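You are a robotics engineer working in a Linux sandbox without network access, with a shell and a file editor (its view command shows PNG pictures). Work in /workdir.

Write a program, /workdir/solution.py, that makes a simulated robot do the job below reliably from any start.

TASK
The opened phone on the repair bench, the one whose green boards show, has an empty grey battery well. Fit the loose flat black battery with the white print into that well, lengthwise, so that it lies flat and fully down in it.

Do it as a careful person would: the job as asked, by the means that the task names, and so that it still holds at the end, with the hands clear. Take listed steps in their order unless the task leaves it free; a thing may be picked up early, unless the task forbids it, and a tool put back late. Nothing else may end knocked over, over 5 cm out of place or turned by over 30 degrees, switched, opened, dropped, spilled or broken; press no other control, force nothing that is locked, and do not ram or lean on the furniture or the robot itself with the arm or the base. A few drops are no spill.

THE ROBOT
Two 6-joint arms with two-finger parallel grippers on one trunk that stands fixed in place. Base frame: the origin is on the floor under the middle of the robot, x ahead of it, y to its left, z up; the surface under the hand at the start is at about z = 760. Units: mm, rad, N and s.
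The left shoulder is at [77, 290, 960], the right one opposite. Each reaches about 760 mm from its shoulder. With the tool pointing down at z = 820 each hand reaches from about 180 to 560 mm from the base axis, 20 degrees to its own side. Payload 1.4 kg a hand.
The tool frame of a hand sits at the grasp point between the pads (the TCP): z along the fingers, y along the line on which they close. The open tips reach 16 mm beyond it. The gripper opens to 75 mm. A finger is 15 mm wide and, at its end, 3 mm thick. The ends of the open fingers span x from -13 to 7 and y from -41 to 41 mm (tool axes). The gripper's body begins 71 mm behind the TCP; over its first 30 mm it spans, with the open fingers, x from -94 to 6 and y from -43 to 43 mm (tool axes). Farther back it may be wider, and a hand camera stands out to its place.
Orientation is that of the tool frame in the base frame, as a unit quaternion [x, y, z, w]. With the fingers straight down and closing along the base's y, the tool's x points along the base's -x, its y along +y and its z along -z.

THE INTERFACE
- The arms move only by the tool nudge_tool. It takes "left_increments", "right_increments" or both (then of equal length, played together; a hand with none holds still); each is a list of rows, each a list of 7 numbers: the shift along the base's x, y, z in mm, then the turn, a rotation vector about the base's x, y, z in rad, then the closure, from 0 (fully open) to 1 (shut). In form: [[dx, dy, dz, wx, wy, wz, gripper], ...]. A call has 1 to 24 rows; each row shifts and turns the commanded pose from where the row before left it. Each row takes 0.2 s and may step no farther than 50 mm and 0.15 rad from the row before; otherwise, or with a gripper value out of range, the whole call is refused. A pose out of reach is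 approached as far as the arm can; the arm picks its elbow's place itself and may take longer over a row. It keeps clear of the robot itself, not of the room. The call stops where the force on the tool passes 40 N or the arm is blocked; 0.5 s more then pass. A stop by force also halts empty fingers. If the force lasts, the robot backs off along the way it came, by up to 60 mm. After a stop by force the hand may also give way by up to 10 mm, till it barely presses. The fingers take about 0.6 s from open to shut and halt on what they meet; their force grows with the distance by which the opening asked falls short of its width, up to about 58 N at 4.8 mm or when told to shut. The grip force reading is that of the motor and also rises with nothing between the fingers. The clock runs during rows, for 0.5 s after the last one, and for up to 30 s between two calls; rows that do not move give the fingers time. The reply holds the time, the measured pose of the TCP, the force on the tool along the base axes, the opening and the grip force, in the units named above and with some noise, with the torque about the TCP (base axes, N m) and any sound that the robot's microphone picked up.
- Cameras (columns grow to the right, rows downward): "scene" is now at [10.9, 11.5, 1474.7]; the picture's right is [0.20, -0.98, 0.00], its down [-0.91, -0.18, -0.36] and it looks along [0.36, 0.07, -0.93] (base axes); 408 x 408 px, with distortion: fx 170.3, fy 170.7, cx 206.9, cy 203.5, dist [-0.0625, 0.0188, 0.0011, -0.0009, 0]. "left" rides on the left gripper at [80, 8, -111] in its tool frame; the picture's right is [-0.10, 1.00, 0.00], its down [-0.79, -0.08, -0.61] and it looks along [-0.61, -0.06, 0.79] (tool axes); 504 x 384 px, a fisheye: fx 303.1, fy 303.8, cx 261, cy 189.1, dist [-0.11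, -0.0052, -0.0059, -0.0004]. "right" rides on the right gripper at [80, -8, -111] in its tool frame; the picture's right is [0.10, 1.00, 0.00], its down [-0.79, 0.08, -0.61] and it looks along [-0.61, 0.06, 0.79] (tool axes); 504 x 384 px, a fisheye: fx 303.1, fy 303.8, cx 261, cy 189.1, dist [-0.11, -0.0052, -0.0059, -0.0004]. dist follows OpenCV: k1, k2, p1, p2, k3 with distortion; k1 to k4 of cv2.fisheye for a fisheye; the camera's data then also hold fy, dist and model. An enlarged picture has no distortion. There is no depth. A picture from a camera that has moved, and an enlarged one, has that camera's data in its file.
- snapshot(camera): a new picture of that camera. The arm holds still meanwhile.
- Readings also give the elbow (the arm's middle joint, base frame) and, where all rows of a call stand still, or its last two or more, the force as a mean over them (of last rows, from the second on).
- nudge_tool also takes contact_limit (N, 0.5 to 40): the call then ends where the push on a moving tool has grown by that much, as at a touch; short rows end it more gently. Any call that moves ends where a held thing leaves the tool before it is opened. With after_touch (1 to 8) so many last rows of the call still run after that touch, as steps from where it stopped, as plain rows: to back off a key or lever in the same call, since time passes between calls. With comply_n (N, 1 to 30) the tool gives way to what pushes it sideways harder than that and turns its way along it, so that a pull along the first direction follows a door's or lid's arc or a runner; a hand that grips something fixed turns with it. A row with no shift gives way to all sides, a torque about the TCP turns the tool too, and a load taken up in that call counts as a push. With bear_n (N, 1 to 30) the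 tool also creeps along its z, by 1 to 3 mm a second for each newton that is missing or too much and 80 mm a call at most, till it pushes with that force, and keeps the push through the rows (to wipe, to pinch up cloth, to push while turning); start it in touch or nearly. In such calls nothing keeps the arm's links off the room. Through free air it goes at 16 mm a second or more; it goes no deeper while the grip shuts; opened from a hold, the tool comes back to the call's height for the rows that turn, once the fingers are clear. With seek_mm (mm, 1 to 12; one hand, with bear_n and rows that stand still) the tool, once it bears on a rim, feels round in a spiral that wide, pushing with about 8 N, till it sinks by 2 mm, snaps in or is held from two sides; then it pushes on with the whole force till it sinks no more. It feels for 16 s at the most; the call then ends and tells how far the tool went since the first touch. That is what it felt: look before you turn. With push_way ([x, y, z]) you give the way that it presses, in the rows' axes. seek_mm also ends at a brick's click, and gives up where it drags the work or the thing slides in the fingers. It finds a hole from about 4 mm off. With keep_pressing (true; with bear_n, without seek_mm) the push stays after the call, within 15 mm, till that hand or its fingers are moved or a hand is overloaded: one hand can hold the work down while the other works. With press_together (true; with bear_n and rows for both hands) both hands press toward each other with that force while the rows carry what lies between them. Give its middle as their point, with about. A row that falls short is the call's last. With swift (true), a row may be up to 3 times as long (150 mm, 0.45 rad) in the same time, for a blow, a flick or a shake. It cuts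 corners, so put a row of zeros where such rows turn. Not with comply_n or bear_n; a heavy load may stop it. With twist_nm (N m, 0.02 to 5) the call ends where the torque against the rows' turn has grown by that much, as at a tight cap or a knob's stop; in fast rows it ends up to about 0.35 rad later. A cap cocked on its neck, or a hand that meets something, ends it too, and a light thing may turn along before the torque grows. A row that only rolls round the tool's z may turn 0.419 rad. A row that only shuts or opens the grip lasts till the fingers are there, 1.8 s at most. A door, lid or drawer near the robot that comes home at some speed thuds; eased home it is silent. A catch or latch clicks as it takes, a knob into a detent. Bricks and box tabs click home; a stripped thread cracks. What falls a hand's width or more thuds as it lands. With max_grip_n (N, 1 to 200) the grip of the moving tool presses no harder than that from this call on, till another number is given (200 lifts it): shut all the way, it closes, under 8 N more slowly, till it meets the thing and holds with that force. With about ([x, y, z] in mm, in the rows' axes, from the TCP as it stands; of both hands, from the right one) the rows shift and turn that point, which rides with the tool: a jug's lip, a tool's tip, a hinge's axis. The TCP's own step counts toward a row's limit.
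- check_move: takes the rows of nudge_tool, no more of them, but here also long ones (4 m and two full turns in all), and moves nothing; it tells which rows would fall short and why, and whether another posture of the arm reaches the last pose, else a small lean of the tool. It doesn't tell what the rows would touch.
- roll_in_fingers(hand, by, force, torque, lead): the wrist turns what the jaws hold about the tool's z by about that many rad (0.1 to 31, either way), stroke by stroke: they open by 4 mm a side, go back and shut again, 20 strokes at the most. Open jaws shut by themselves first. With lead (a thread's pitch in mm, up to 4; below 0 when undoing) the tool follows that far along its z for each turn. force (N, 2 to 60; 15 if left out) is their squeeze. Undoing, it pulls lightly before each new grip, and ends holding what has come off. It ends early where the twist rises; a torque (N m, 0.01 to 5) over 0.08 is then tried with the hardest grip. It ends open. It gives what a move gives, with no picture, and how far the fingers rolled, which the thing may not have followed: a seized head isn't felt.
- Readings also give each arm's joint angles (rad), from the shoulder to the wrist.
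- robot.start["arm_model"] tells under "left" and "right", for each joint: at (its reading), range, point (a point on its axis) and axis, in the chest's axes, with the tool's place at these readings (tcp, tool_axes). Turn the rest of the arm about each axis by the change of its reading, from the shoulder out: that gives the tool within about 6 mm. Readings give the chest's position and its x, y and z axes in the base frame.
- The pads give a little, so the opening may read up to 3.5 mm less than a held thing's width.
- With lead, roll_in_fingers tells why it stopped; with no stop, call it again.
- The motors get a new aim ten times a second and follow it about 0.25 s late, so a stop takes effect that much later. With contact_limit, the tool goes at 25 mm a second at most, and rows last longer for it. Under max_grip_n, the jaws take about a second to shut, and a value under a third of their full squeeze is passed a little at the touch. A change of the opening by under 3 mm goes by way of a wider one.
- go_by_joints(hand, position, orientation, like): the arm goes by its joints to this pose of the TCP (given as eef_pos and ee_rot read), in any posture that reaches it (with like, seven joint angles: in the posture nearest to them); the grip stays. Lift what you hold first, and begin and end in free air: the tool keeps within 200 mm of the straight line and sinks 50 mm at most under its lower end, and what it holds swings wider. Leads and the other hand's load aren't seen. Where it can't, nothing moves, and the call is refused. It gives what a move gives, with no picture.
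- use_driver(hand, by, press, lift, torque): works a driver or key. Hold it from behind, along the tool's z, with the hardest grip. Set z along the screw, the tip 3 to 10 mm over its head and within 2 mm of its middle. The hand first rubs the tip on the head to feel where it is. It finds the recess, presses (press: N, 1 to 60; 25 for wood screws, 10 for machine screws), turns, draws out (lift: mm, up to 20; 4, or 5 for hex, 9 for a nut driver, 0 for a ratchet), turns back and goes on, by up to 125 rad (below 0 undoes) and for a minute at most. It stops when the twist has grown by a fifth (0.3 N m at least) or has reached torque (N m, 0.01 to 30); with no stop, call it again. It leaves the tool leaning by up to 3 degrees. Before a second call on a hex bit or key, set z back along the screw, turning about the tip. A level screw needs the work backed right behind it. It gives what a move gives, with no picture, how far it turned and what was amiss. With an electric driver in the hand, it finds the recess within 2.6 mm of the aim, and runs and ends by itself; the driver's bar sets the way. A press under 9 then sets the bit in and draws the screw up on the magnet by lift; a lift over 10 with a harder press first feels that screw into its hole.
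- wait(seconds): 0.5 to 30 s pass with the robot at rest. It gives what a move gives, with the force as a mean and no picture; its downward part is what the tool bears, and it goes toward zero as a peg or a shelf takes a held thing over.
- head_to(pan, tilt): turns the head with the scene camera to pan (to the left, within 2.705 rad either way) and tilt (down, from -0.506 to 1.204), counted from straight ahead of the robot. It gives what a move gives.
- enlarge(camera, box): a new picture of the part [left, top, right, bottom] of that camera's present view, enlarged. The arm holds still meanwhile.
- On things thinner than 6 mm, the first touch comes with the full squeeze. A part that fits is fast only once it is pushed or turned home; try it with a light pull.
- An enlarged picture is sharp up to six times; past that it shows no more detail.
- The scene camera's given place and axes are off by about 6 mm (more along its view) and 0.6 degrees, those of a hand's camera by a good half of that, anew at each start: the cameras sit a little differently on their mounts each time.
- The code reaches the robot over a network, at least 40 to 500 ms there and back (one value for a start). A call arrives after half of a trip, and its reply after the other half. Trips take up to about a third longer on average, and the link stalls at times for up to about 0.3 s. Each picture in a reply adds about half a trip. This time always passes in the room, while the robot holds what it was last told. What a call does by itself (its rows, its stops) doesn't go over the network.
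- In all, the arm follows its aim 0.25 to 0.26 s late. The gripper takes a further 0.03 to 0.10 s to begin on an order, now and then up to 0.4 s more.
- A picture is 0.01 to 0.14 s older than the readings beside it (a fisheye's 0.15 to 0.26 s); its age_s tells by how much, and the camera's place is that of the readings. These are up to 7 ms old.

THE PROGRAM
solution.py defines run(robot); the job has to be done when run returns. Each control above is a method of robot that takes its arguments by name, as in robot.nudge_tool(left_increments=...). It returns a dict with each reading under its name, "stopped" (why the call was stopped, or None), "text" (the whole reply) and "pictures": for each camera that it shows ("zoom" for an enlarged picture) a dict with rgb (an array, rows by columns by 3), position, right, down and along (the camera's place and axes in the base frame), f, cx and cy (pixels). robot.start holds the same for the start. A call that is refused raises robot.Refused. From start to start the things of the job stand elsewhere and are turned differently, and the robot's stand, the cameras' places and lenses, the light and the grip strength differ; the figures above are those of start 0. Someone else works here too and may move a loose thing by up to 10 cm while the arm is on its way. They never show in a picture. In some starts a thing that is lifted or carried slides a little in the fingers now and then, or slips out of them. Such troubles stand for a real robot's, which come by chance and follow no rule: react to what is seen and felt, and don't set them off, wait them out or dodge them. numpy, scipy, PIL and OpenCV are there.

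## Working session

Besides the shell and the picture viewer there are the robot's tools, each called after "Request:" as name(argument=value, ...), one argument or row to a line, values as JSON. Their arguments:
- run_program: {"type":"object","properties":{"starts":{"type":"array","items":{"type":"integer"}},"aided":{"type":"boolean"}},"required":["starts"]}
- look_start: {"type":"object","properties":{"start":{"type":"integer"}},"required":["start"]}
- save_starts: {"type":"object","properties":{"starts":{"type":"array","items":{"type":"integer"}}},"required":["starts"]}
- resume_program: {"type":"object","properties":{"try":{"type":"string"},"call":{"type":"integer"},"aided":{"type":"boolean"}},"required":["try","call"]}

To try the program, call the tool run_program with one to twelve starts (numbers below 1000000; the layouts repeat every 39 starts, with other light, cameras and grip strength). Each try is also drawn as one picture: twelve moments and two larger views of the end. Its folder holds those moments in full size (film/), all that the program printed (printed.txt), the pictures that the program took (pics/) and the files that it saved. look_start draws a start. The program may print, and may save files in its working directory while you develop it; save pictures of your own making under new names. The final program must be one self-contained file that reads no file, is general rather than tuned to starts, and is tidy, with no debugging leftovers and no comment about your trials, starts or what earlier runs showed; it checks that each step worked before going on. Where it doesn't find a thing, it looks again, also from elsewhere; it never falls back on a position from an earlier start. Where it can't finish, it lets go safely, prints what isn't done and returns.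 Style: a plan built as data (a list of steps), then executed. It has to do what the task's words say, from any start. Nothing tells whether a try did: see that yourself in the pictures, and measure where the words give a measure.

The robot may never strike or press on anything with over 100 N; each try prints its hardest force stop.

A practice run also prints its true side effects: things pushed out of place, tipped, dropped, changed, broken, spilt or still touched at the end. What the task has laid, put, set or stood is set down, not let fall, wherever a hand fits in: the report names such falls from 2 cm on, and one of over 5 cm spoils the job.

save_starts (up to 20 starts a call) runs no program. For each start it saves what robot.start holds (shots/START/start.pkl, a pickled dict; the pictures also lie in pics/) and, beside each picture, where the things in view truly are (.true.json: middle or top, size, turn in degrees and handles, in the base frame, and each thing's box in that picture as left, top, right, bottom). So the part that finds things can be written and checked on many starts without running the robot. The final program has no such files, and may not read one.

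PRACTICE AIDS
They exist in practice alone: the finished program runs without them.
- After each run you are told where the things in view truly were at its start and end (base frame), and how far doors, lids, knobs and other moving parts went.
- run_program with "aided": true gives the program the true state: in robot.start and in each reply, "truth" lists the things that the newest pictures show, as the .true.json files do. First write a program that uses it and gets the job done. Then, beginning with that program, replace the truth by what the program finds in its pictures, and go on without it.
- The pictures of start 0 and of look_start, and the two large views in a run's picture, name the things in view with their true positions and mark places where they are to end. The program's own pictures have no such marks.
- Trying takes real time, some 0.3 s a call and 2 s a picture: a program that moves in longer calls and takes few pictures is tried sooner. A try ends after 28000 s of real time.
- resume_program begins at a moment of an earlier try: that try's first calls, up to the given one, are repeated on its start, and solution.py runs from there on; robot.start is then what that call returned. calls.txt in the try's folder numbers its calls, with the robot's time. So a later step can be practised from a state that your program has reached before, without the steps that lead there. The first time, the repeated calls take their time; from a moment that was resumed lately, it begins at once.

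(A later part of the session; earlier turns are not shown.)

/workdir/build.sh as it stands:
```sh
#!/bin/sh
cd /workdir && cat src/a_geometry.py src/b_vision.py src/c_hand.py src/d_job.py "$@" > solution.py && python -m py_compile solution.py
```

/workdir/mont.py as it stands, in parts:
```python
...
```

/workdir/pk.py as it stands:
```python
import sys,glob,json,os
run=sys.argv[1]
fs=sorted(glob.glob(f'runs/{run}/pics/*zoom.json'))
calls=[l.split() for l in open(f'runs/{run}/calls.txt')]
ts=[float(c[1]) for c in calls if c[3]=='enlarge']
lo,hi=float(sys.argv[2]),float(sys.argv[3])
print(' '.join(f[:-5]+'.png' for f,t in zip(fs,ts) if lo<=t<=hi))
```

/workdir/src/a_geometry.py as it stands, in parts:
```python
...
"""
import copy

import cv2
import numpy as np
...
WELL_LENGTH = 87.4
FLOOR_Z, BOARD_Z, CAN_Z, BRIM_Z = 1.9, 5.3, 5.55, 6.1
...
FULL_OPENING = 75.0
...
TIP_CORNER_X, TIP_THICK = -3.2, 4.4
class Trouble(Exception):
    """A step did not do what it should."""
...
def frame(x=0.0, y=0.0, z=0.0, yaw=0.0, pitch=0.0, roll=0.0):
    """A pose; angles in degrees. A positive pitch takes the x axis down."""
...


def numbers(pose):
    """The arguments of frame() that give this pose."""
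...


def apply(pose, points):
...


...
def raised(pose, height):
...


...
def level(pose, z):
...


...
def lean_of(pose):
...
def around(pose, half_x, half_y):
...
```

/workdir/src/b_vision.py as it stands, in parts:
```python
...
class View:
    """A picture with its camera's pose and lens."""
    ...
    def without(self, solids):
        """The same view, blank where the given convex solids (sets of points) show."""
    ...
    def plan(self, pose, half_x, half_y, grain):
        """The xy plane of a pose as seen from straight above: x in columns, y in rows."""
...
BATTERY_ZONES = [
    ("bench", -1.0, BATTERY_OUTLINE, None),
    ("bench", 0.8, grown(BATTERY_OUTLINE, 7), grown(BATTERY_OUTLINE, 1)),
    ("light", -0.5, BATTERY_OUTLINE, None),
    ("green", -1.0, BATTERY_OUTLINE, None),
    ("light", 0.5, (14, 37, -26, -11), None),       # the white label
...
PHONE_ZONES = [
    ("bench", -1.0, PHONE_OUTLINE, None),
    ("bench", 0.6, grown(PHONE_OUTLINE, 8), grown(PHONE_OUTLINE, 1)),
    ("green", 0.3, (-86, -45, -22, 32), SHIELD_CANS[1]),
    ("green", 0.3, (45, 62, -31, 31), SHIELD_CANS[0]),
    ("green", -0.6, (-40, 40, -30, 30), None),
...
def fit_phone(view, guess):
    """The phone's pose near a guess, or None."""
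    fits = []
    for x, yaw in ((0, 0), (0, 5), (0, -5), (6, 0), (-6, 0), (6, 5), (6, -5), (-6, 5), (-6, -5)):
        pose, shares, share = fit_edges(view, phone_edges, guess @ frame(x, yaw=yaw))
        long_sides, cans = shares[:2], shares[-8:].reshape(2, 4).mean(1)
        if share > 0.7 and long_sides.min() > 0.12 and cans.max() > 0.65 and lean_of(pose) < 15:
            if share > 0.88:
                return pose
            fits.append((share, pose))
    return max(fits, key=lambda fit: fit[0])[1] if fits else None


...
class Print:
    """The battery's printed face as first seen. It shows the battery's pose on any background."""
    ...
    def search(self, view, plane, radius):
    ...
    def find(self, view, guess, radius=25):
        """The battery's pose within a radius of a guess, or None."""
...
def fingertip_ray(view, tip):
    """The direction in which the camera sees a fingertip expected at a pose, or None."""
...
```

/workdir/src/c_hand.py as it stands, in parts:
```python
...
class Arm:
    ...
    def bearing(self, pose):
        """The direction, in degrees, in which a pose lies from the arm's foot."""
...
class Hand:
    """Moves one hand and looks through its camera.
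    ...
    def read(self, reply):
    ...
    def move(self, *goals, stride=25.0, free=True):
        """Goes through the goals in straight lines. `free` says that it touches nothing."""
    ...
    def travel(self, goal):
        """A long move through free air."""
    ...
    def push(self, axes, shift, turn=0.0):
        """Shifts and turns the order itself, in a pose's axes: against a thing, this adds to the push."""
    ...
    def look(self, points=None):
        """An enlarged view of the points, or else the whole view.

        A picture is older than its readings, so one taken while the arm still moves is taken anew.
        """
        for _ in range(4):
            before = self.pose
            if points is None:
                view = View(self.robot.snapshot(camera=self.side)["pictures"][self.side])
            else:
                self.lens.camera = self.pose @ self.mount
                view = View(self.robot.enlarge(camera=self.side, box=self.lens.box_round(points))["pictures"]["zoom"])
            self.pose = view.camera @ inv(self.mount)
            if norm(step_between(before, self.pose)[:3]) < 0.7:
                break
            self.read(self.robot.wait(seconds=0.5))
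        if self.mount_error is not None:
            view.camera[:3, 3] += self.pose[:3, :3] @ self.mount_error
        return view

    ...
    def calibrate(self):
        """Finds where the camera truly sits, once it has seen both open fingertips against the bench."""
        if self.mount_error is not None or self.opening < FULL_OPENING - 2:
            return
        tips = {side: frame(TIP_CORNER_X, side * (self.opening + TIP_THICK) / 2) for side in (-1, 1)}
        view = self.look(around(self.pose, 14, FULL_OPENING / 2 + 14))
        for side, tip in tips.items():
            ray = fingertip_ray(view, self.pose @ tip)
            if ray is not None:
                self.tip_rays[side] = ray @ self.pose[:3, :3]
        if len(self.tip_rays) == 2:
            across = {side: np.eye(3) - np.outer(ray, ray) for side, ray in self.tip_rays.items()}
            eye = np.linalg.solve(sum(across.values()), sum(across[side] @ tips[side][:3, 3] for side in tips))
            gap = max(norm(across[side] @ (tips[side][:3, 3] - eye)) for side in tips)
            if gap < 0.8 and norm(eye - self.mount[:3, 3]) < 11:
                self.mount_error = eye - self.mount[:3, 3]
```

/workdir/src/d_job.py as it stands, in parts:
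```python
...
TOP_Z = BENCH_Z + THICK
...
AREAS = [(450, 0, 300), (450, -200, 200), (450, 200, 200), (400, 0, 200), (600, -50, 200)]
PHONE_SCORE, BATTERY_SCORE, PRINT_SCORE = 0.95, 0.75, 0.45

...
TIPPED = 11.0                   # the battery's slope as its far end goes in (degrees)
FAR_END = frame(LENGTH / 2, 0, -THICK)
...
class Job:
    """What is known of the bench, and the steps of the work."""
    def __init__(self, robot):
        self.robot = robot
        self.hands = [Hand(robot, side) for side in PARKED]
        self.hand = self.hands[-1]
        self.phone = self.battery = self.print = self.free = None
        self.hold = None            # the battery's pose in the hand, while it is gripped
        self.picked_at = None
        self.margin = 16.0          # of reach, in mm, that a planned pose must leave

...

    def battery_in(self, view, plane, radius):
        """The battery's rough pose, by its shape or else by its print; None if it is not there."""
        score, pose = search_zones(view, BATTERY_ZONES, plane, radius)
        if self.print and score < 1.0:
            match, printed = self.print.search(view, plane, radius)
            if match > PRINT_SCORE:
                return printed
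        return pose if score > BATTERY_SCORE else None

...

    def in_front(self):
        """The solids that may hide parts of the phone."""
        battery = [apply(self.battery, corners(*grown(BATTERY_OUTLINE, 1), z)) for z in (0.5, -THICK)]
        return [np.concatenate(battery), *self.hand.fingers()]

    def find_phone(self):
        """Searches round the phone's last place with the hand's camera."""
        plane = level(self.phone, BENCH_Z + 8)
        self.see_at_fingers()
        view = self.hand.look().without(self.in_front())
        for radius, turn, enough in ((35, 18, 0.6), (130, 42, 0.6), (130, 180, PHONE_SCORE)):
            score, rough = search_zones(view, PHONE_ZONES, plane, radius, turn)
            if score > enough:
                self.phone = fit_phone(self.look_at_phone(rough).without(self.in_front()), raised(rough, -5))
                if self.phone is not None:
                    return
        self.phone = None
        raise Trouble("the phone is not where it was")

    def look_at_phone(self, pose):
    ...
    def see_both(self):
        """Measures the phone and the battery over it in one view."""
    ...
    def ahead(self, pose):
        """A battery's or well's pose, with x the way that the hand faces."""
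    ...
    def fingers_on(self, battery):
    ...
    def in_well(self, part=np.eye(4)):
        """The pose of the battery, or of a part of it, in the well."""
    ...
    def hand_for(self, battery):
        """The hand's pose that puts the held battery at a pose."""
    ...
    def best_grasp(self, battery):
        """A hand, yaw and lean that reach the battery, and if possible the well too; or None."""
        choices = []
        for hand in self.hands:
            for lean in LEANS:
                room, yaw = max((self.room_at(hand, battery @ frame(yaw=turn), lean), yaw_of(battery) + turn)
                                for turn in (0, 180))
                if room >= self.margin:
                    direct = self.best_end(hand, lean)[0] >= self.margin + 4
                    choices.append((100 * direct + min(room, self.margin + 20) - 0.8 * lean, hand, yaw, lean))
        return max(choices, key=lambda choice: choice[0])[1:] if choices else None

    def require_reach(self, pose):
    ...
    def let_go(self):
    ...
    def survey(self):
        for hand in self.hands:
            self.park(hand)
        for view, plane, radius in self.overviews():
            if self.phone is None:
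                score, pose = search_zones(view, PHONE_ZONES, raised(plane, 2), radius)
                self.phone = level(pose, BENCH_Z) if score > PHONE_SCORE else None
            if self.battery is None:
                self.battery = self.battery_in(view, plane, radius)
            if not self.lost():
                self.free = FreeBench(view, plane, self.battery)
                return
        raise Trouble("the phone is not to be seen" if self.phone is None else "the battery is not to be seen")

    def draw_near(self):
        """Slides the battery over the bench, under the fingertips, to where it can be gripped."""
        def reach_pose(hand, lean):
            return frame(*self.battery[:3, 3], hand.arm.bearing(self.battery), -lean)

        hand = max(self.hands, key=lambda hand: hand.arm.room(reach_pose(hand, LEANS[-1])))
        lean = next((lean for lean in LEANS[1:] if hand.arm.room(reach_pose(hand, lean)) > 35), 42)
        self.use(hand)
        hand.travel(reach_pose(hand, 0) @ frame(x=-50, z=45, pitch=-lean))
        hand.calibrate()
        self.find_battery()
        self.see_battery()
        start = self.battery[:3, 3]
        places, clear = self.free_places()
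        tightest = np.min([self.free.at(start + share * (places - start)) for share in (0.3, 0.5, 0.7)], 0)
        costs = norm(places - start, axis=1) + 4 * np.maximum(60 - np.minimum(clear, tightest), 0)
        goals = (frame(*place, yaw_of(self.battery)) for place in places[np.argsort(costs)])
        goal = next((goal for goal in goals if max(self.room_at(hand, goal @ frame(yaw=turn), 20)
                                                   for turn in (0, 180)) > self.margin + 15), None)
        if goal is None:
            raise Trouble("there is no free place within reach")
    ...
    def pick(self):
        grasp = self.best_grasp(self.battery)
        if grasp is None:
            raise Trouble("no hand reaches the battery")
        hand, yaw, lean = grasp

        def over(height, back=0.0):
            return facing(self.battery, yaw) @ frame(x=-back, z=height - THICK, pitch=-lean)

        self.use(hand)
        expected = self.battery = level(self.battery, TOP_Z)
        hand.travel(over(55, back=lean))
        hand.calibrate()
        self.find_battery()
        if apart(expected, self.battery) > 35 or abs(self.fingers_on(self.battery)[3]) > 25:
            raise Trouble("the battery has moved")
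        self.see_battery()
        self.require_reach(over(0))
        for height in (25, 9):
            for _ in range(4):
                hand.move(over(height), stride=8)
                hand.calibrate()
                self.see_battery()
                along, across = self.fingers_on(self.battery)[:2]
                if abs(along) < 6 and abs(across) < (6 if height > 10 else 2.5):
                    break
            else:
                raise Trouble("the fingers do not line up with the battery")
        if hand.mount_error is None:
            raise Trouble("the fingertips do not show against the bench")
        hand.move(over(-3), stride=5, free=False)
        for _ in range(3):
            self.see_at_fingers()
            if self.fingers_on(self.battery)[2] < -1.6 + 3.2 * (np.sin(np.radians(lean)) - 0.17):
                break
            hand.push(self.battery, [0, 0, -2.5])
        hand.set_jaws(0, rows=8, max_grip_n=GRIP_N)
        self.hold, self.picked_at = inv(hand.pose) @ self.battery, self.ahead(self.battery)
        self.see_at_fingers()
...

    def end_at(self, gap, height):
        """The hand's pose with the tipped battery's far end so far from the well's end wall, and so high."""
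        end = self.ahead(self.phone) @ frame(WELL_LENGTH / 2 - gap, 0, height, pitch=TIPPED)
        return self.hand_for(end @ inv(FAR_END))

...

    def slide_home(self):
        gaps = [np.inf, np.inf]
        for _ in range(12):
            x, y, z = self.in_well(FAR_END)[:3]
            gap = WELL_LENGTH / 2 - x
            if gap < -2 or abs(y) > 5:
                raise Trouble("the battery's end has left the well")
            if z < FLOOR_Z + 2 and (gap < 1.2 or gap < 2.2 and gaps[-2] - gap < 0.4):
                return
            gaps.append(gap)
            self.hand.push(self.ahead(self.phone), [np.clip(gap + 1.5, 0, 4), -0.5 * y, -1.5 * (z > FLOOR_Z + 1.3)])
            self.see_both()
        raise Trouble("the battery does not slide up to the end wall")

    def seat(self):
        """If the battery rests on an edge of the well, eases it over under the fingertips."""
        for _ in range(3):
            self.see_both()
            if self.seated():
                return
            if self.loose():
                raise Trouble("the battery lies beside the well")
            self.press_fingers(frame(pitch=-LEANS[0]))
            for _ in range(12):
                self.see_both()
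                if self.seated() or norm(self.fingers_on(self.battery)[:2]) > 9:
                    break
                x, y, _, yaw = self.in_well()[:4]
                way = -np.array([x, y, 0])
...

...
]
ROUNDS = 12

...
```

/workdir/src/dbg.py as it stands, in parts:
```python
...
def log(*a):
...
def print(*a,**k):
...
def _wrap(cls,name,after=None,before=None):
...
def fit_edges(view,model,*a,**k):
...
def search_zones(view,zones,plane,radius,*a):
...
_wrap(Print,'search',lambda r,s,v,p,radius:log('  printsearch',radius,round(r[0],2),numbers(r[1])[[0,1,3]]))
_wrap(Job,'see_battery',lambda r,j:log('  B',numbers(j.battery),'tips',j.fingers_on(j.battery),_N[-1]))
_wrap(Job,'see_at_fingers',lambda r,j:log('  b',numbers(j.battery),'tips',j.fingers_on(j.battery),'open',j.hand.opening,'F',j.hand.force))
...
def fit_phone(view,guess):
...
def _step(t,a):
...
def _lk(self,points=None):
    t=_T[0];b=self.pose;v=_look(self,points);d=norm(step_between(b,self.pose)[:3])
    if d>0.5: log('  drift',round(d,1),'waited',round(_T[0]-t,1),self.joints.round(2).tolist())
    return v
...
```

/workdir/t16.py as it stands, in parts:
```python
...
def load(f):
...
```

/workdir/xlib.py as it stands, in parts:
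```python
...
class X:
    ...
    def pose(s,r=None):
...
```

```bash
cd /workdir && grep -h drift runs/016_*/log.txt | wc -l; grep -h drift runs/016_*/log.txt | sort -k3 -n -r | head -8; echo; grep -v -E 'STEP|push' runs/016_start34/log.txt | cut -c1-190 | head -40; echo ...; awk '$1>395' runs/016_start34/log.txt | grep -v push | cut -c1-175 | head -70
```

```text
102
  81.3   drift 2.3 waited 7.0 [0.38, 0.94, 1.17, 0.76, 1.28, -0.83]
 118.4   drift 1.5 waited 7.2 [0.7, 1.07, 0.96, 0.61, 1.67, 0.2]
 208.6   drift 1.3 waited 6.4 [0.88, 0.96, 1.04, 1.16, 1.36, -1.47]
 121.5   drift 1.2 waited 5.2 [0.34, 0.63, 1.58, 0.76, 1.41, -0.57]
 492.7   drift 1.1 waited 5.9 [0.85, 0.91, 1.23, 0.94, 1.56, -1.41]
  63.1   drift 1.1 waited 7.1 [0.47, 1.01, 0.95, 0.9, 2.07, 0.99]
 124.1   drift 1.0 waited 1.8 [0.45, 0.2, 2.4, 0.04, 1.4, -0.29]
 317.3   drift 0.9 waited 1.3 [0.82, 0.91, 1.15, 1.06, 1.44, 1.67]

   5.7   search phone 300 1.43 [396.  22. 135.]
   5.7   search battery 300 1.08 [ 454. -186. -144.]
   5.7   grasp ('right', 36, 10, 113, 61)
   5.7   grasp ('right', 36, 10, 113, 61)
  17.4   search battery 130 0.98 [ 467.4 -173.8 -148.5]
  17.4   B [ 467.5 -173.9  766.1 -148.8    2.8   -1.7] tips [-26.1  -2.1  50.3   5.1  -7.   -1.5] [1. 1. 1. 1.]
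  21.3   drift 0.6 waited 0.0 [0.29, 0.71, 1.57, 0.66, 1.49, -0.24]
  21.3   B [ 465.7 -173.6  765.7 -148.8    2.9   -2.1] tips [ 1.2  0.2 22.6  0.1 -9.8 -0.3] [1. 1. 1. 1.]
  23.2   B [ 465.7 -176.   765.3 -149.     2.9   -2.2] tips [  1.2   1.8   6.7   0.1 -10.2   0. ] [1. 1. 1. 1.]
  31.6   b [ 465.4 -177.1  765.1 -149.     2.8   -2.1] tips [  2.    0.3  -3.1  -0.2 -10.    0.1] open 75.1 F [-4.3 -0.5  4.1]
  35.6   drift 0.7 waited 0.0 [0.28, 0.75, 1.6, 0.58, 1.48, -0.24]
  35.6   b [ 465.3 -176.7  765.1 -149.     2.9   -2. ] tips [  2.3   0.1  -2.4  -0.2 -10.2   0.3] open 61.9 F [-0.8 -0.8  3.7]
  38.5   b [ 463.2 -176.8  791.7 -149.     2.3   -2.2] tips [  2.3   0.1  -2.4  -0.2 -10.2   0.3] open 61.9 F [ 3.6  1.6 -3.4]
  50.1   b [401.7  12.7 793.1 -44.9   0.   -0.3] tips [  1.6  -1.2  -2.8  -0.2 -10.2   0. ] open 61.9 F [-0.8 -1.   1.2]
  56.7   search phone 35 0.6 [398.8  36.1 132. ]
  56.7   search phone 130 0.59 [401.7  36.1 130.5]
  56.7   search phone 130 0.59 [401.7  36.1 130.5]
  56.7 PRINT Could not carry the battery over the well: the phone is not where it was.
  56.7 RECOVER
  75.0   search battery 130 1.08 [ 468.2 -175.6 -149.2]
  79.5   search phone 300 1.41 [396.  22. 135.]
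  79.5   grasp ('right', 31, 10, 97, 61)
  79.5   grasp ('right', 31, 10, 97, 61)
  89.4   search battery 130 1.05 [ 467.2 -173.9 -149.2]
  89.4   B [ 467.8 -174.   765.  -149.     2.9   -2. ] tips [-9.4  1.4 49.3  0.1 -6.7 -2. ] [1. 1. 1. 1.]
  92.3   B [ 466.8 -177.   765.3 -149.2    2.9   -2. ] tips [ 2.4  2.2 21.1  0.1 -9.7 -0.2] [1. 1. 1. 1.]
  94.1   drift 0.6 waited 0.0 [0.28, 0.73, 1.6, 0.6, 1.48, -0.24]
  94.1   B [ 466.5 -177.8  765.8 -149.2    3.    -2.1] tips [  0.1   0.7   5.9  -0.3 -10.1   0. ] [1. 1. 1. 1.]
  96.7   b [ 466.  -177.4  765.5 -149.     2.9   -2.1] tips [  1.    0.3  -2.3  -0.1 -10.2  -0. ] open 74.9 F [-0.7  0.4  3.9]
 100.7   drift 0.7 waited 0.0 [0.28, 0.75, 1.6, 0.58, 1.47, -0.24]
 100.7   b [ 465.6 -176.8  765.5 -149.     2.9   -2. ] tips [  1.6   0.1  -2.4  -0.1 -10.4   0.4] open 62.1 F [2.5 0.9 3.4]
 103.4   drift 0.5 waited 0.0 [0.28, 0.7, 1.58, 0.66, 1.47, -0.25]
 103.4   b [ 462.3 -176.7  791.2 -148.9    2.3   -2.3] tips [  1.5   0.1  -2.4  -0.1 -10.4   0.4] open 62.1 F [ 0.1  0.4 -2.1]
 114.6   b [402.3  13.8 794.  -44.8  -0.1  -0.5] tips [  0.8  -1.1  -2.9  -0.1 -10.3   0.3] open 62.1 F [-3.7 -4.   0.3]
 121.2   search phone 35 0.59 [400.2  34.7 132. ]
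 121.2   search phone 130 0.57 [400.2  34.7 132. ]
 121.2   search phone 130 0.57 [400.2  34.7 132. ]
 121.2 PRINT Could not carry the battery over the well: the phone is not where it was.
 121.2 RECOVER
 139.0   drift 0.6 waited 0.0 [0.3, 0.71, 1.46, 0.81, 1.52, -0.23]
...
 396.9   B [ 434.7 -115.5  765.9 -114.7    3.2   -0.3] tips [-10.    1.4  52.1   0.2  -6.9  -0.6] [1. 1. 1. 1.]
 405.0   drift 0.6 waited 5.9 [0.46, 0.67, 1.62, 0.67, 1.43, -0.66]
 405.0   B [ 432.9 -115.8  765.6 -114.5    3.3   -0.7] tips [ 0.1 -3.  23.4 -0.3 -9.6 -0.8] [1. 1. 1. 1.]
 412.6   B [ 432.2 -116.4  765.8 -114.4    3.3   -0.7] tips [  0.5  -1.1   6.5  -0.2 -10.   -0.4] [1. 1. 1. 1.]
 421.0   b [ 431.8 -116.5  765.3 -114.4    3.3   -0.7] tips [-1.   1.  -2.8 -0.2 -9.7  0.1] open 74.8 F [-2.2 -1.1  3.4]
 430.6   b [ 430.6 -116.   765.3 -114.4    3.3   -0.7] tips [-0.3 -0.7 -2.9 -0.  -9.9  0.1] open 62.0 F [-1.7 -1.   3.6]
 439.0   drift 0.6 waited 5.9 [0.46, 0.65, 1.65, 0.67, 1.41, -0.67]
 439.0   b [ 427.4 -117.4  793.6 -114.3    3.4   -0.9] tips [-0.1 -0.7 -2.6 -0.  -9.9  0.1] open 62.0 F [ 0.   0.2 -2.4]
 439.0 STEP carry the battery over the well
 449.0   b [402.2  11.  793.2 -45.3   0.3  -0.5] tips [-0.6 -1.3 -2.7 -0.  -9.9  0.1] open 62.0 F [-3.5 -3.2 -0.4]
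 455.4   search phone 35 0.61 [400.2  37.6 132. ]
 461.3 STEP lower the battery's far end into the well
 469.0   P [401.6  36.  763.5 130.1] E [33.8  3.6 17.5  0.  10.9  1.1] B [-7.3  3.6 28.7] tips [-0.6 -1.3 -2.7 -9.9] F [-2.   4.3 -0.5] lead [ 2.1 -2.5 -4.5] 0.96
 477.0   drift 0.5 waited 5.9 [0.85, 0.93, 1.21, 0.95, 1.55, -1.41]
 477.0   P [400.8  35.7 763.1 130.1] E [35.9  2.1  7.9  0.  11.1  0.6] B [-5.2  2.1 19.3] tips [-0.6 -1.  -2.8 -9.8] F [-1.1 -0.6  1.8] lead [ 1.   2.2 -6.9] 1.0
 484.7   P [401.4  35.7 764.2 130.1] E [36.6  2.9  6.6  0.1 11.1  0.6] B [-4.5  2.8 18.1] tips [-0.6 -0.8 -2.7 -9.9] F [ 0.9 -4.4 -1.5] lead [ 2.3 -3.4  5.7] 0.98
 492.7   drift 1.1 waited 5.9 [0.85, 0.91, 1.23, 0.94, 1.56, -1.41]
 492.7   P [402.3  35.4 764.2 130. ] E [36.8 -0.6 12.5 -0.1 11.1 -0.6] B [-4.3 -0.5 23.9] tips [-1.  -1.  -2.8 -9.8] F [-0.8 -0.1 -2.1] lead [ 2.6 -5.4  7. ] 0.98
 501.1   P [401.6  35.2 763.2 130. ] E [37.8 -3.8  5.8 -0.2 10.4 -1. ] B [-3.4 -3.6 16.7] tips [-0.5 -1.  -2.9 -9.4] F [ 0.5 -0.1  1.9] lead [ 1.1  1.8 -9.3] 0.96
 509.1   P [401.2  35.1 763.  130.1] E [38.  -4.   5.3 -0.2  5.8 -1.9] B [-3.9 -3.7 12.9] tips [-1.  -0.9 -2.6 -4.7] F [ 0.6 -1.1  0.8] lead [ 1.8  4.  -7.7] 1.0
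 517.0   P [401.3  35.1 763.3 130.1] E [38.2 -3.8  5.2 -0.2  4.  -2.1] B [-3.9 -3.6 11.5] tips [-0.8 -0.9 -2.9 -3. ] F [-0.6 -3.6  0.8] lead [ 1.6  6.4 -8.3] 1.0
 525.1   P [401.4  35.  763.3 130.1] E [38.4 -3.5  5.  -0.1  1.5 -2.5] B [-4.  -3.3  9.4] tips [-1.1 -0.6 -2.8 -0.6] F [ 1.3 -5.1  1. ] lead [ 2.   8.3 -8.2] 1.0
 534.8   P [400.3  35.6 762.3 130.1] E [35.  -1.6 11.4 -0.  10.7 -0.1] B [-6.1 -1.6 22.5] tips [-0.7 -0.9 -2.9 -0.8] F [-0.9  3.1  0.1] lead [ 1.8  1.4 -4.3] 1.0
 542.5   P [400.1  35.4 762.1 130.1] E [35.9  0.5 10.3 -0.3 10.8  0.5] B [-5.2  0.7 21.5] tips [-1.  -1.2 -2.9 -0.8] F [-0.9 -1.6  0.2] lead [ 2.1  2.8 -4.8] 1.0
 550.6   P [400.   35.2 762.1 130.2] E [35.7  1.7  1.6 -0.1  7.8  0.2] B [-6.   1.8 10.7] tips [-1.1 -1.  -2.6  3. ] F [ 1.  -4.7  1.6] lead [ 2.1  3.  -8.8] 0.92
 550.6 STEP slide the battery up to the end wall
 558.6   P [399.6  34.7 761.8 130.2] E [36.9  1.7  1.6  0.1  7.9  0.1] B [-4.7  1.6 10.7] tips [-0.7 -1.2 -2.7  2.9] F [-1.7  4.   1.7] lead [ 4.6  2.  -8.5] 0.93
 566.7   P [399.3  34.5 761.6 130.1] E [41.2  0.6  1.6  0.4  7.8  0.1] B [-0.4  0.3 10.7] tips [-0.8 -1.1 -2.8  3. ] F [-2.5  5.6  2.1] lead [ 4.3  1.8 -8.2] 1.0
 574.8   P [398.4  36.  761.3 130.3] E [43.4  0.2  1.7  0.1  7.8  0.1] B [ 1.8  0.2 10.8] tips [-0.8 -1.  -2.6  3. ] F [-2.5  6.3  1.2] lead [ 4.3  1.9 -8.1] 0.95
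 574.8 STEP let the battery down
 579.9 STEP get the battery flat and fully down
 585.8   P [401.8  40.1 762.6 130.1] E [42.7  2.4  1.5  0.1  0.5  0.1] B [0.2 2.3 5.2] tips [ 1.4 -1.6 17.2 10.4] F [ 0.8 -3.4 -1.1] lead [ 4.1 -2.   5.2] 1.0
 585.8 STEP take the hand away
 594.1   drift 0.7 waited 5.9 [0.93, 0.95, 1.07, 1.1, 1.72, -1.34]
 594.1   P [402.3  41.9 762.3 130.1] E [42.7  2.4  1.4  0.1  0.6 -0. ] B [0.2 2.3 5.1] tips [ 1.6 -3.7 45.6 10.2] F [ 1.3 -0.2 -2.1] lead [ 4.6 -2.1  5.5] 1.0
 600.3 PRINT Done: the battery lies flat in the well.
```

```bash
cd /workdir && cat > ins.py <<'E'
import sys,re
for f in sys.argv[1:]:
    out=[]
    on=False
    for l in open(f+'/log.txt'):
        if 'STEP' in l:
            if 'lower the' in l: on=True;out.append('\n   L')
            elif 'slide the' in l: out.append('| S')
            elif 'get the battery flat' in l: on=True;out.append('| F')
            elif 'take the hand' in l or 'pick' in l or 'find' in l: on=False
        m=re.search(r' P \[.*E \[(.*?)\] B \[(.*?)\]',l)
        if m and on:
            e=[float(x) for x in m.group(1).split()];b=[float(x) for x in m.group(2).split()]
            out.append(f'({43.7-e[0]:.1f} {e[1]:.1f} {e[2]:.1f} {e[3]:.0f}/{e[4]:.0f})')
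    print(f.split('/')[-1],' '.join(out),'B',b if out else None)
E
python ins.py runs/016_*; for s in 1 25; do grep -E 'search phone|PRINT|phonefit' runs/016_start$s/log.txt; done; grep -v push runs/016_start4/log.txt | head -16 | cut -c1-170;  grep -v -E 'push|drift' runs/016_start10/log.txt | head -18 | cut -c1-170
```

```text
016_start1 
   L (8.3 1.1 16.9 -0/12) (7.9 0.2 9.9 -0/12) (5.2 0.5 2.2 -0/10) | S (4.3 0.2 2.1 -0/10) (0.7 -0.2 2.1 -0/10) | F (0.4 -0.2 2.0 0/-0) B [0.8, -0.3, 5.3]
016_start10 
   L (9.6 -4.1 11.1 -0/10) (6.8 -0.7 10.1 -0/11) (7.2 0.9 3.2 0/11) | S (7.1 0.6 1.8 0/11) (6.7 0.4 1.8 0/11) (5.1 0.1 1.7 0/11) (2.6 0.1 1.7 0/11) (0.7 0.1 1.7 0/11) | F (0.4 0.7 1.5 0/0) B [0.9, 0.6, 5.2]
016_start18 
   L (5.0 -4.3 12.7 -1/10) (7.3 -3.5 8.9 -0/11) (6.7 1.3 11.3 -0/11) (6.1 0.6 1.7 -0/10) | S (6.0 0.7 1.7 0/8) (4.7 0.7 1.7 0/8) (1.6 1.0 1.7 1/8) (0.7 1.0 1.7 1/8) | F (0.7 0.5 1.6 1/0) B [0.5, 0.0, 5.2]
016_start25 
   L (4.5 0.1 16.6 0/11) (5.3 0.3 10.3 0/11) (6.5 -0.5 2.2 -0/11) | S (6.5 -0.4 2.2 -0/11) (5.7 -0.2 2.1 -0/10) (0.7 0.5 2.2 -0/10) | F (0.4 0.5 2.0 -0/0) B [0.8, 0.5, 5.5]
016_start28 
   L (9.9 -3.8 13.3 -0/11) (7.3 -0.9 10.8 0/11) (7.3 -0.1 2.0 -0/11) | S (7.1 1.3 1.9 -0/11) (5.0 1.2 1.9 0/11) (0.8 1.1 1.9 0/11) | F (0.3 1.1 1.9 0/0) B [0.9, 0.9, 5.2]
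016_start34 
   L (9.9 3.6 17.5 0/11) (7.8 2.1 7.9 0/11) (7.1 2.9 6.6 0/11) (6.9 -0.6 12.5 -0/11) (5.9 -3.8 5.8 -0/10) (5.7 -4.0 5.3 -0/6) (5.5 -3.8 5.2 -0/4) (5.3 -3.5 5.0 -0/2) (8.7 -1.6 11.4 -0/11) (7.8 0.5 10.3 -0/11) (8.0 1.7 1.6 -0/8) | S (6.8 1.7 1.6 0/8) (2.5 0.6 1.6 0/8) (0.3 0.2 1.7 0/8) | F (1.0 2.4 1.5 0/0) B [0.2, 2.3, 5.2]
016_start4 
   L (8.1 1.5 13.1 0/11) (7.1 0.1 9.2 -0/11) (6.8 0.1 1.7 -0/11) | S (6.4 0.1 1.7 -0/11) (3.2 0.8 1.7 -0/11) (0.7 0.4 1.7 -0/12) | F (0.3 0.3 1.6 0/0) B [0.9, 0.3, 5.2]
016_start5 
   L (7.5 -0.5 13.4 0/11) (6.7 -1.6 10.9 -0/11) (6.2 -0.3 10.9 -0/11) (8.9 0.7 2.0 0/10) | S (6.5 1.4 2.0 0/10) (2.5 2.3 2.0 0/9) (0.5 2.3 2.0 0/8) | F (0.6 2.2 2.0 0/0) B [0.7, 2.0, 5.4]
   5.7   search phone 300 1.47 [360. 130. 135.]
  41.5   search phone 35 0.81 [371.3 135.7 135. ]
  41.5   phonefit False [0.98, 0.98, 0.98, 0.98, 0.98, 0.98, 0.98, 0.98, 0.98] [0.5 0.1 1.  0.9 0.  1.  1.  1.  1.  0.  0.  0.  0. ]
  41.5   search phone 130 0.81 [371.3 135.7 135. ]
  41.5   phonefit False [0.96, 0.96, 0.96, 0.96, 0.96, 0.96, 0.96, 0.96, 0.96] [0.5 0.1 1.  0.7 0.  1.  1.  1.  1.  0.  0.  0.  0. ]
  41.5   search phone 130 0.81 [371.3 135.7 135. ]
  41.5 PRINT Could not carry the battery over the well: the phone is not where it was.
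  73.4   search phone 300 1.48 [360. 130. 135.]
 124.1   search phone 35 0.85 [371.3 135.7 135. ]
 158.3 PRINT Done: the battery lies flat in the well.
   6.0   search phone 300 1.36 [374.  68. 135.]
  54.6   search phone 35 0.58 [372.6  60.9 135. ]
  54.6   search phone 130 0.58 [372.6  60.9 135. ]
  54.6   search phone 130 0.6 [379.7  53.9 -46.5]
  54.6 PRINT Could not carry the battery over the well: the phone is not where it was.
  82.0   search phone 300 1.36 [374.  68. 135.]
 129.9   search phone 35 0.6 [372.6  60.9 135. ]
 215.9 PRINT Done: the battery lies flat in the well.
   0.0 STEP find the phone and the battery
   4.3   search phone 300 1.32 [410. 106. 135.]
   4.3   search battery 300 1.06 [474. -30.  45.]
   4.3   grasp ('right', 45, 10, 31, -27)
   4.3 STEP pick up the battery
   4.3   grasp ('right', 45, 10, 31, -27)
  14.7   drift 0.7 waited 0.0 [0.58, 0.96, 0.98, 1.03, 1.54, -0.2]
  14.7   uncalibrated [-1]
  14.7   search battery 130 1.11 [476.8 -38.5  45. ]
  14.7   B [476.5 -39.1 768.8  45.    1.3   0.4] tips [ -6.8   8.4  48.3   0.1 -11.1  -0.5] [1. 1. 1. 1.]
  17.5   drift 0.6 waited 0.0 [0.56, 1.06, 0.9, 1.04, 1.53, -0.22]
  17.5   uncalibrated [-1]
  17.5   printsearch 25 0.29 [465.9 -25.7 164.9]
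  17.5 PRINT Could not pick up the battery: the battery does not show clearly.
  17.5 RECOVER
  21.6   drift 0.6 waited 0.0 [0.56, 1.05, 0.84, 1.12, 1.53, -0.22]
   0.0 STEP find the phone and the battery
   6.2   search phone 300 1.35 [340.   98.  136.5]
   6.2   search battery 300 1.06 [ 454. -168.   57.]
   6.2   grasp ('right', 57, 10, 108, 40)
   6.2 STEP pick up the battery
   6.2   grasp ('right', 57, 10, 108, 40)
  22.6   uncalibrated [1]
  27.9   search battery 130 0.98 [ 446.1 -158.1   54. ]
  33.8   B [ 448.5 -153.1  758.3   53.5   -3.     2.2] tips [-14.7 -12.4  57.5   3.9  -7.   -2. ] [1.  1.  1.  0.8]
  41.2   uncalibrated [1]
  46.4   B [ 447.2 -155.   758.    53.5   -3.1    2.3] tips [ 1.7  0.6 22.   0.2 -9.8 -0.1] [1. 1. 1. 1.]
  53.1   uncalibrated [1]
  58.6   B [ 447.7 -157.6  758.    53.3   -3.2    2.3] tips [ 1.1  1.2  5.6 -0.3 -9.7  0.1] [1. 1. 1. 1.]
  58.6 PRINT Could not pick up the battery: the fingertips do not show against the bench.
  58.6 RECOVER
  67.9   search battery 130 1.05 [ 444.9 -158.    53.3]
  67.9   grasp ('right', 53, 10, 113, 40)
  67.9 STEP pick up the battery
```

```bash
cd /workdir && grep -v -E 'push|drift' runs/016_start18/log.txt | head -20 | cut -c1-170; grep -v -E 'push|drift' runs/016_start28/log.txt | head -16 | cut -c1-170; ls runs/016_start10/pics | head -30 | tr '\n' ' '; python mont.py v/m.png 4 380 $(python pk.py 016_start10 16 23 | cut -d' ' -f1) $(python pk.py 016_start10 46 54 | cut -d' ' -f1) $(python pk.py 016_start4 14 18 | cut -d' ' -f1,2,4) $(python pk.py 016_start18 10 52 | tr ' ' '\n' | sed -n '1p;$p') $(python pk.py 016_start28 10 34 | cut -d' ' -f1)
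```

```text
   0.0 STEP find the phone and the battery
   5.9   search phone 300 1.45 [344. 104. 135.]
   5.9   search battery 300 1.1 [572.  -94.  -34.5]
   5.9   grasp ('right', -34, 36, 36, 44)
   5.9 STEP pick up the battery
   5.9   grasp ('right', -34, 36, 36, 44)
  23.9   uncalibrated []
  31.1   search battery 130 0.85 [546.  -85.9 -34.5]
  33.5   B [ 562.1 -100.5  753.4  -34.3    3.5   -1.5] tips [-35.6   8.9  57.8  -1.3 -39.1   2.3] [1. 1. 1. 1.]
  43.7   uncalibrated []
  51.0   printsearch 25 0.28 [ 554.4 -101.2 -119.7]
  51.0 PRINT Could not pick up the battery: the battery does not show clearly.
  51.0 RECOVER
  63.1   search battery 130 0.74 [502.5 -74.3 -29.8]
  63.1   printsearch 130 0.54 [503.3 -74.9 -31.3]
  63.1   grasp ('right', -31, 10, 29, 34)
  63.1 STEP pick up the battery
  63.1   grasp ('right', -31, 10, 29, 34)
  75.9   uncalibrated [-1]
  83.0   search battery 130 1.02 [502.  -69.4 -31.3]
   0.0 STEP find the phone and the battery
   6.1   search phone 300 1.64 [418.  34. 135.]
   6.1   search battery 300 1.09 [ 568.  -168.  -109.5]
   6.1   grasp ('right', 70, 30, 50, 35)
   6.1 STEP pick up the battery
   6.1   grasp ('right', 70, 30, 50, 35)
  26.3   uncalibrated [-1]
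  33.2   search battery 130 0.72 [ 531.4  -97.7 -109.5]
  33.2 PRINT Could not pick up the battery: the battery is not where it was.
  33.2 RECOVER
  35.2 STEP find the phone and the battery
  39.5   search battery 300 1.1 [ 538.   -96.  -109.5]
  39.5   grasp ('right', 70, 20, 37, 37)
  39.5 STEP pick up the battery
  39.5   grasp ('right', 70, 20, 37, 37)
  57.5   uncalibrated [-1]
000_left.json 000_left.png 000_right.json 000_right.png 000_scene.json 000_scene.png 005_scene.json 005_scene.png 006_zoom.json 006_zoom.png 009_zoom.json 009_zoom.png 011_zoom.json 011_zoom.png 013_zoom.json 013_zoom.png 015_zoom.json 015_zoom.png 018_right.json 018_right.png 020_right.json 020_right.png 022_right.json 022_right.png 024_right.json 024_right.png 027_zoom.json 027_zoom.png 029_zoom.json 029_zoom.png 
```

View /workdir/v/m.png

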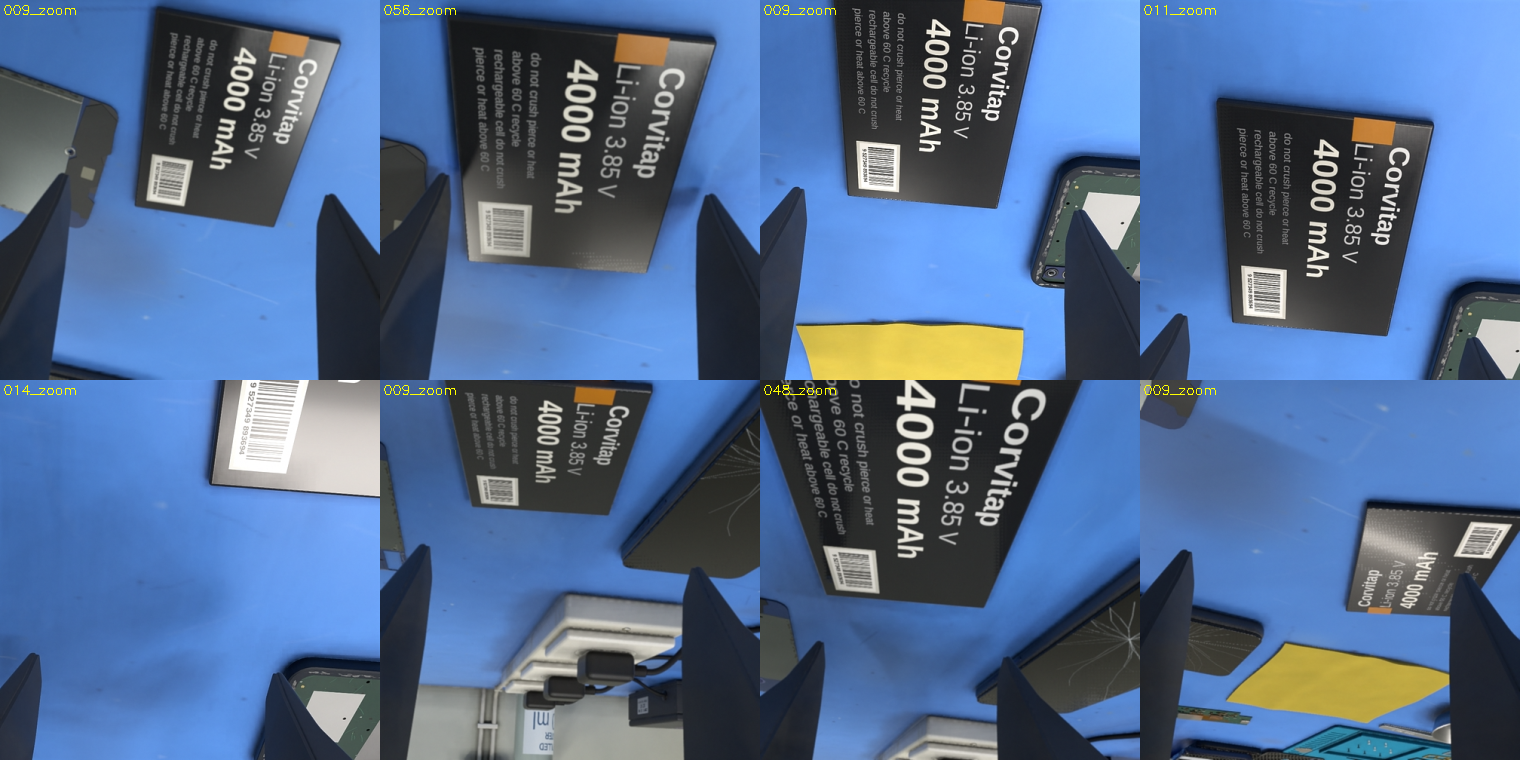

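```bash
cd /workdir && cat > t21.py <<'E'
import sys,glob,pickle,geo
exec(open('src/a_geometry.py').read()+open('src/b_vision.py').read()+open('src/c_hand.py').read())
class R: pass
r=R();r.start=pickle.load(open('shots/18/start.pkl','rb'));H=Hand(r,'right')
v=View(geo.load('runs/016_start18/pics/009_zoom'));pose=v.camera@inv(H.mount)
ims=[]
for side in (-1,1):
    tip=pose@frame(TIP_CORNER_X, side * (75 + TIP_THICK) / 2)
    toward = (v.camera[:3, 3] - tip[:3, 3]) / norm(v.camera[:3, 3] - tip[:3, 3]);down = np.cross(tip[:3, 1], toward);down /= norm(down)
    w=np.eye(4);w[:3] = np.c_[np.cross(toward, down), down, -toward, tip[:3, 3]]
    im=v.plan(w,11,11,0.1);b=im[...,2];d,br=np.percentile(b,[4,60]);print(d,br,fingertip_ray(v,tip))
    ims+=[im[:,:,::-1],np.dstack([(b<(d+br)/2)*255.]*3)]
cv2.imwrite('v/m.png',np.hstack(ims))
E
python t21.py
```

```text
57.71875 167.6103515625 None
47.8125 55.59765625 None[ WARN:0@0.905] global loadsave.cpp:1063 imwrite_ Unsupported depth image for selected encoder is fallbacked to CV_8U.
```

View /workdir/v/m.png

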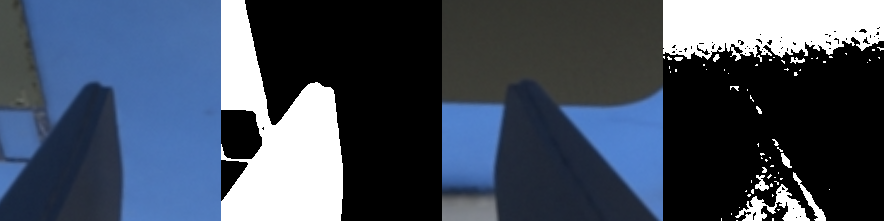

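```bash
cd /workdir && cat > ed.py <<'E'
A,B,C,D,G='src/a_geometry.py','src/b_vision.py','src/c_hand.py','src/d_job.py','src/dbg.py'
def sub(f,a,b,n=1):
    s=open(f).read();assert s.count(a)>=1,(f,a);assert n==0 or s.count(a)==n,(f,a,s.count(a));open(f,'w').write(s.replace(a,b))
def between(f,a,b,new):
    s=open(f).read();i=s.index(a);j=s.index(b,i+1);open(f,'w').write(s[:i]+new+s[j:])
E
python - <<'E'
from ed import *
sub(C,'[:3]) < 0.7:','[:3]) < 1.8:')
sub(G,'if d>0.5','if d>1.5')
sub(B,'long_sides.min() > 0.12','long_sides.sum() > 0.25')
sub(C,'''        if self.mount_error is not None or self.opening < FULL_OPENING - 2:
            return
''','')
sub(C,'''            if gap < 0.8 and norm(eye - self.mount[:3, 3]) < 11:
                self.mount_error = eye - self.mount[:3, 3]
''','''            if gap < 0.8 and norm(eye - self.mount[:3, 3]) < 11:
                self.mount_error = eye - self.mount[:3, 3]

    def hover(self, pose):
        """Goes to a pose over the bench. The first time, it moves about there till it is calibrated."""
        outward = frame(yaw=self.arm.bearing(pose))
        for x, y in ((-45, 0), (-45, 45), (-45, -45), (0, 0), (-90, 0), (-90, 70), (-90, -70)):
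            if self.mount_error is None:
                self.travel(frame(*apply(outward, [x, y, 0])) @ pose)
                self.calibrate()
        if self.mount_error is None:
            raise Trouble("the fingertips do not show against the bench")
        self.travel(pose)
''')
between(D,'    def battery_in(','    def in_front(','''    def battery_guesses(self, view, plane, radius, enough):
        """Rough poses of the battery, by its shape and by its print; the likeliest first."""
        score, shaped = search_zones(view, BATTERY_ZONES, plane, radius)
        if score > CLEAR_SCORE:
            yield shaped
        if self.print:
            match, printed = self.print.search(view, plane, radius)
            if match > PRINT_SCORE:
                yield printed
        if enough < score <= CLEAR_SCORE:
            yield shaped

    def find_battery(self):
        """Searches round the battery's last place with the hand's camera, and measures it."""
        for guess in self.battery_guesses(self.hand.look(), level(self.battery, TOP_Z + 2), 130, 0.4):
            self.battery = self.battery_near(guess)
            if self.battery is not None:
                return
        self.battery = None
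        raise Trouble("the battery is not where it was")

    def battery_near(self, guess):
        """The pose of the battery as it lies, or None. A clear view of it also teaches its print."""
        view = self.hand.look(around(guess, 66, 54))
        pose, shares, _ = fit_edges(view, battery_edges, guess)
        if shares.min() > (0.85 if self.print else 0.4) and lean_of(pose) < 15 and self.fingers_on(pose)[2] > 16:
            self.print = Print(view, pose)
            return pose
        return self.print and self.print.find(view, guess)

    def see_battery(self):
        pose = self.battery_near(self.battery)
        if pose is None:
            raise Trouble("the battery does not show where it was")
        self.battery = pose

''')
sub(D,'PHONE_SCORE, BATTERY_SCORE, PRINT_SCORE = 0.95, 0.75, 0.45','PHONE_SCORE, BATTERY_SCORE, CLEAR_SCORE, PRINT_SCORE = 0.95, 0.75, 0.95, 0.45')
sub(D,'self.battery = self.battery_in(view, plane, radius)','self.battery = next(self.battery_guesses(view, plane, radius, BATTERY_SCORE), None)')
between(D,'        for radius, turn, enough in','        self.phone = None\n','''        for radius, turn in ((35, 18), (130, 42), (130, 180)):
            rough = search_zones(view, PHONE_ZONES, plane, radius, turn)[1]
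            self.phone = fit_phone(self.look_at_phone(rough).without(self.in_front()), raised(rough, -5))
            if self.phone is not None:
                return
''')
sub(D,'''        self.phone = None
        raise Trouble("the phone is not''','''        raise Trouble("the phone is not''')
sub(D,'''        hand.travel(reach_pose(hand, 0) @ frame(x=-50, z=45, pitch=-lean))
        hand.calibrate()
        self.find_battery()
        self.see_battery()
''','''        hand.hover(reach_pose(hand, 0) @ frame(x=-50, z=45, pitch=-lean))
        self.find_battery()
''')
sub(D,'''        hand.travel(over(55, back=lean))
        hand.calibrate()
''','''        hand.hover(over(55, back=lean))
''')
sub(D,'''        self.see_battery()
        self.require_reach(over(0))''','''        self.require_reach(over(0))''')
sub(D,'''                hand.calibrate()
''','')
sub(D,'''        if hand.mount_error is None:
            raise Trouble("the fingertips do not show against the bench")
''','')
sub(D,'''choices.append((100 * direct + min(room, self.margin + 20) - 0.8 * lean, hand, yaw, lean))''',
'''merit = 50 * direct + min(room, self.margin + 20) - 0.8 * lean - 6 * self.tried[hand.side, lean]
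                    choices.append((merit, hand, yaw, lean))''')
sub(D,'''        hand, yaw, lean = grasp
''','''        hand, yaw, lean = grasp
        self.tried[hand.side, lean] += 1
''')
sub(D,'''        self.margin = 16.0 ''','''        self.tried = Counter()      # how often each hand and lean was used for a grasp
        self.margin = 16.0 ''')
sub(A,'import copy\n','import copy\nfrom collections import Counter\n')
between(D,'    def end_at(','    def slide_home(','''    def end_at(self, gap, height, aside=0.0):
        """The hand's pose with the tipped battery's far end so far from the well's end wall, and so high."""
        end = self.ahead(self.phone) @ frame(WELL_LENGTH / 2 - gap, aside, height, pitch=TIPPED)
        return self.hand_for(end @ inv(FAR_END))

    def see_far_end(self):
        """The far end's gap to the end wall, its offset from the well's middle line, its height and its turn."""
        self.see_both()
        x, y, z, yaw = self.in_well(FAR_END)[:4]
        return WELL_LENGTH / 2 - x, y, z, yaw

    def lower_end(self):
        self.hand.move(self.end_at(7, 19), stride=8)
        self.see_both()
        drift = 0.0
        for _ in range(5):
            for _ in range(4):
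                self.hand.move(self.end_at(7, 11), stride=5)
                gap, aside, _, yaw = self.see_far_end()
                if 3 < gap < 11 and abs(aside) < 1.5 and abs(yaw) < 1.5:
                    break
            self.hand.move(self.end_at(7, 1, -drift), stride=4, free=False)
            for _ in range(4):
                gap, aside, height, _ = self.see_far_end()
                if height < FLOOR_Z + 1.6:
                    return
                if gap < 0.5 or abs(aside) > 2.3:
                    break
                self.hand.push(self.ahead(self.phone), [0, -aside, -2])
            drift = np.clip(drift + 0.6 * aside, -4, 4)
        raise Trouble("the battery's end does not go down into the well")

''')
between(D,'    def slide_home(','    def seat(','''    def slide_home(self):
        gaps = [np.inf, np.inf]
        for _ in range(12):
            gap, aside, height, _ = self.see_far_end()
            if gap < -2 or abs(aside) > 5:
                raise Trouble("the battery's end has left the well")
            if height < FLOOR_Z + 2 and (gap < 1.2 or gap < 2.2 and gaps[-2] - gap < 0.4):
                return
            gaps.append(gap)
            sink = 1.5 if height > FLOOR_Z + 1 else 0
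            self.hand.push(self.ahead(self.phone), [np.clip(gap + 1.5, 0, 4), -0.5 * aside, -sink])
        raise Trouble("the battery does not slide up to the end wall")

''')
sub(D,'ROUNDS = 12','ROUNDS = 20')
sub(G,"_wrap(Job,'see_battery',lambda r,j:log('  B',numbers(j.battery),'tips',j.fingers_on(j.battery),_N[-1]))","_wrap(Job,'battery_near',lambda r,j,g:log('  B',*((None,) if r is None else (numbers(r),'tips',j.fingers_on(r))),_N[-1]))")
E
cat > src/drop.py <<'E'

# development only: a first placement that misses the well
_CASES={0:(0,4.5,0),1:(-6,0,0),2:(0,0,7),3:(7,-4,0),4:(-15,6,-6),5:(20,-10,12),6:(0,-15,0),7:(-25,12,-15),8:(10,5,35),9:(45,10,10),10:(0,30,-10),11:(3,1,-4)}
_done=[]
def _miss(j):
    if _done: return Job.lower_end(j)
    _done.append(1)
    x,y,yaw=_CASES[CASE(j)]
    log('MISS',x,y,yaw)
    for _ in range(2):
        j.hand.move(j.hand_for(j.ahead(j.phone)@frame(x,y,15,yaw)),stride=6);j.see_both()
    j.let_go()
PLAN=[(t,_step(t,_miss) if 'lower the' in t else a,n) for t,a,n in PLAN]
def CASE(j):
    b=[t for t in j.robot.start['truth'] if t['name']=='fitted battery'][0]['centre']
    return min(_KEY,key=lambda k:np.hypot(k[0]-b[0],k[1]-b[1]))[2]
E
python - <<'E'
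import json,glob
for s in range(39):
    d=json.load(open(glob.glob(f'shots/{s}/pics/*scene.true.json')[0]))['things']
    b=[t for t in d if t['name']=='fitted battery']
    print(s,b[0]['centre'][:2] if b else None,b and b[0]['yaw'],end=' | ')
E
```

```text
0 [402.0, -56.0] -167.0 | 1 [510.0, -70.0] -27.0 | 2 [537.0, -100.0] 138.0 | 3 [437.0, -150.0] 156.0 | 4 [474.0, -37.0] 44.0 | 5 [518.0, -13.0] 9.0 | 6 [448.0, -113.0] 87.0 | 7 [517.0, -77.0] -96.0 | 8 [438.0, -180.0] 45.0 | 9 [417.0, -51.0] -56.0 | 10 [450.0, -166.0] 56.0 | 11 [484.0, -52.0] 118.0 | 12 [526.0, -96.0] -144.0 | 13 [608.0, -100.0] -47.0 | 14 [476.0, -107.0] 97.0 | 15 [461.0, -107.0] 7.0 | 16 [453.0, -156.0] 174.0 | 17 [487.0, -69.0] 71.0 | 18 [566.0, -97.0] -36.0 | 19 [542.0, -146.0] -135.0 | 20 [432.0, -127.0] 60.0 | 21 [409.0, -98.0] 4.0 | 22 [485.0, -54.0] 144.0 | 23 [481.0, -86.0] 16.0 | 24 [445.0, -115.0] 148.0 | 25 [524.0, -69.0] -11.0 | 26 [467.0, -100.0] 25.0 | 27 [512.0, -156.0] -49.0 | 28 [556.0, -169.0] -110.0 | 29 [513.0, -148.0] -51.0 | 30 [518.0, -104.0] -14.0 | 31 [440.0, -106.0] 81.0 | 32 [543.0, -133.0] -109.0 | 33 [465.0, -107.0] -175.0 | 34 [467.0, -180.0] -144.0 | 35 [511.0, -126.0] 51.0 | 36 [441.0, -105.0] 166.0 | 37 [473.0, -46.0] -158.0 | 38 [527.0, -166.0] -62.0 | 
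```

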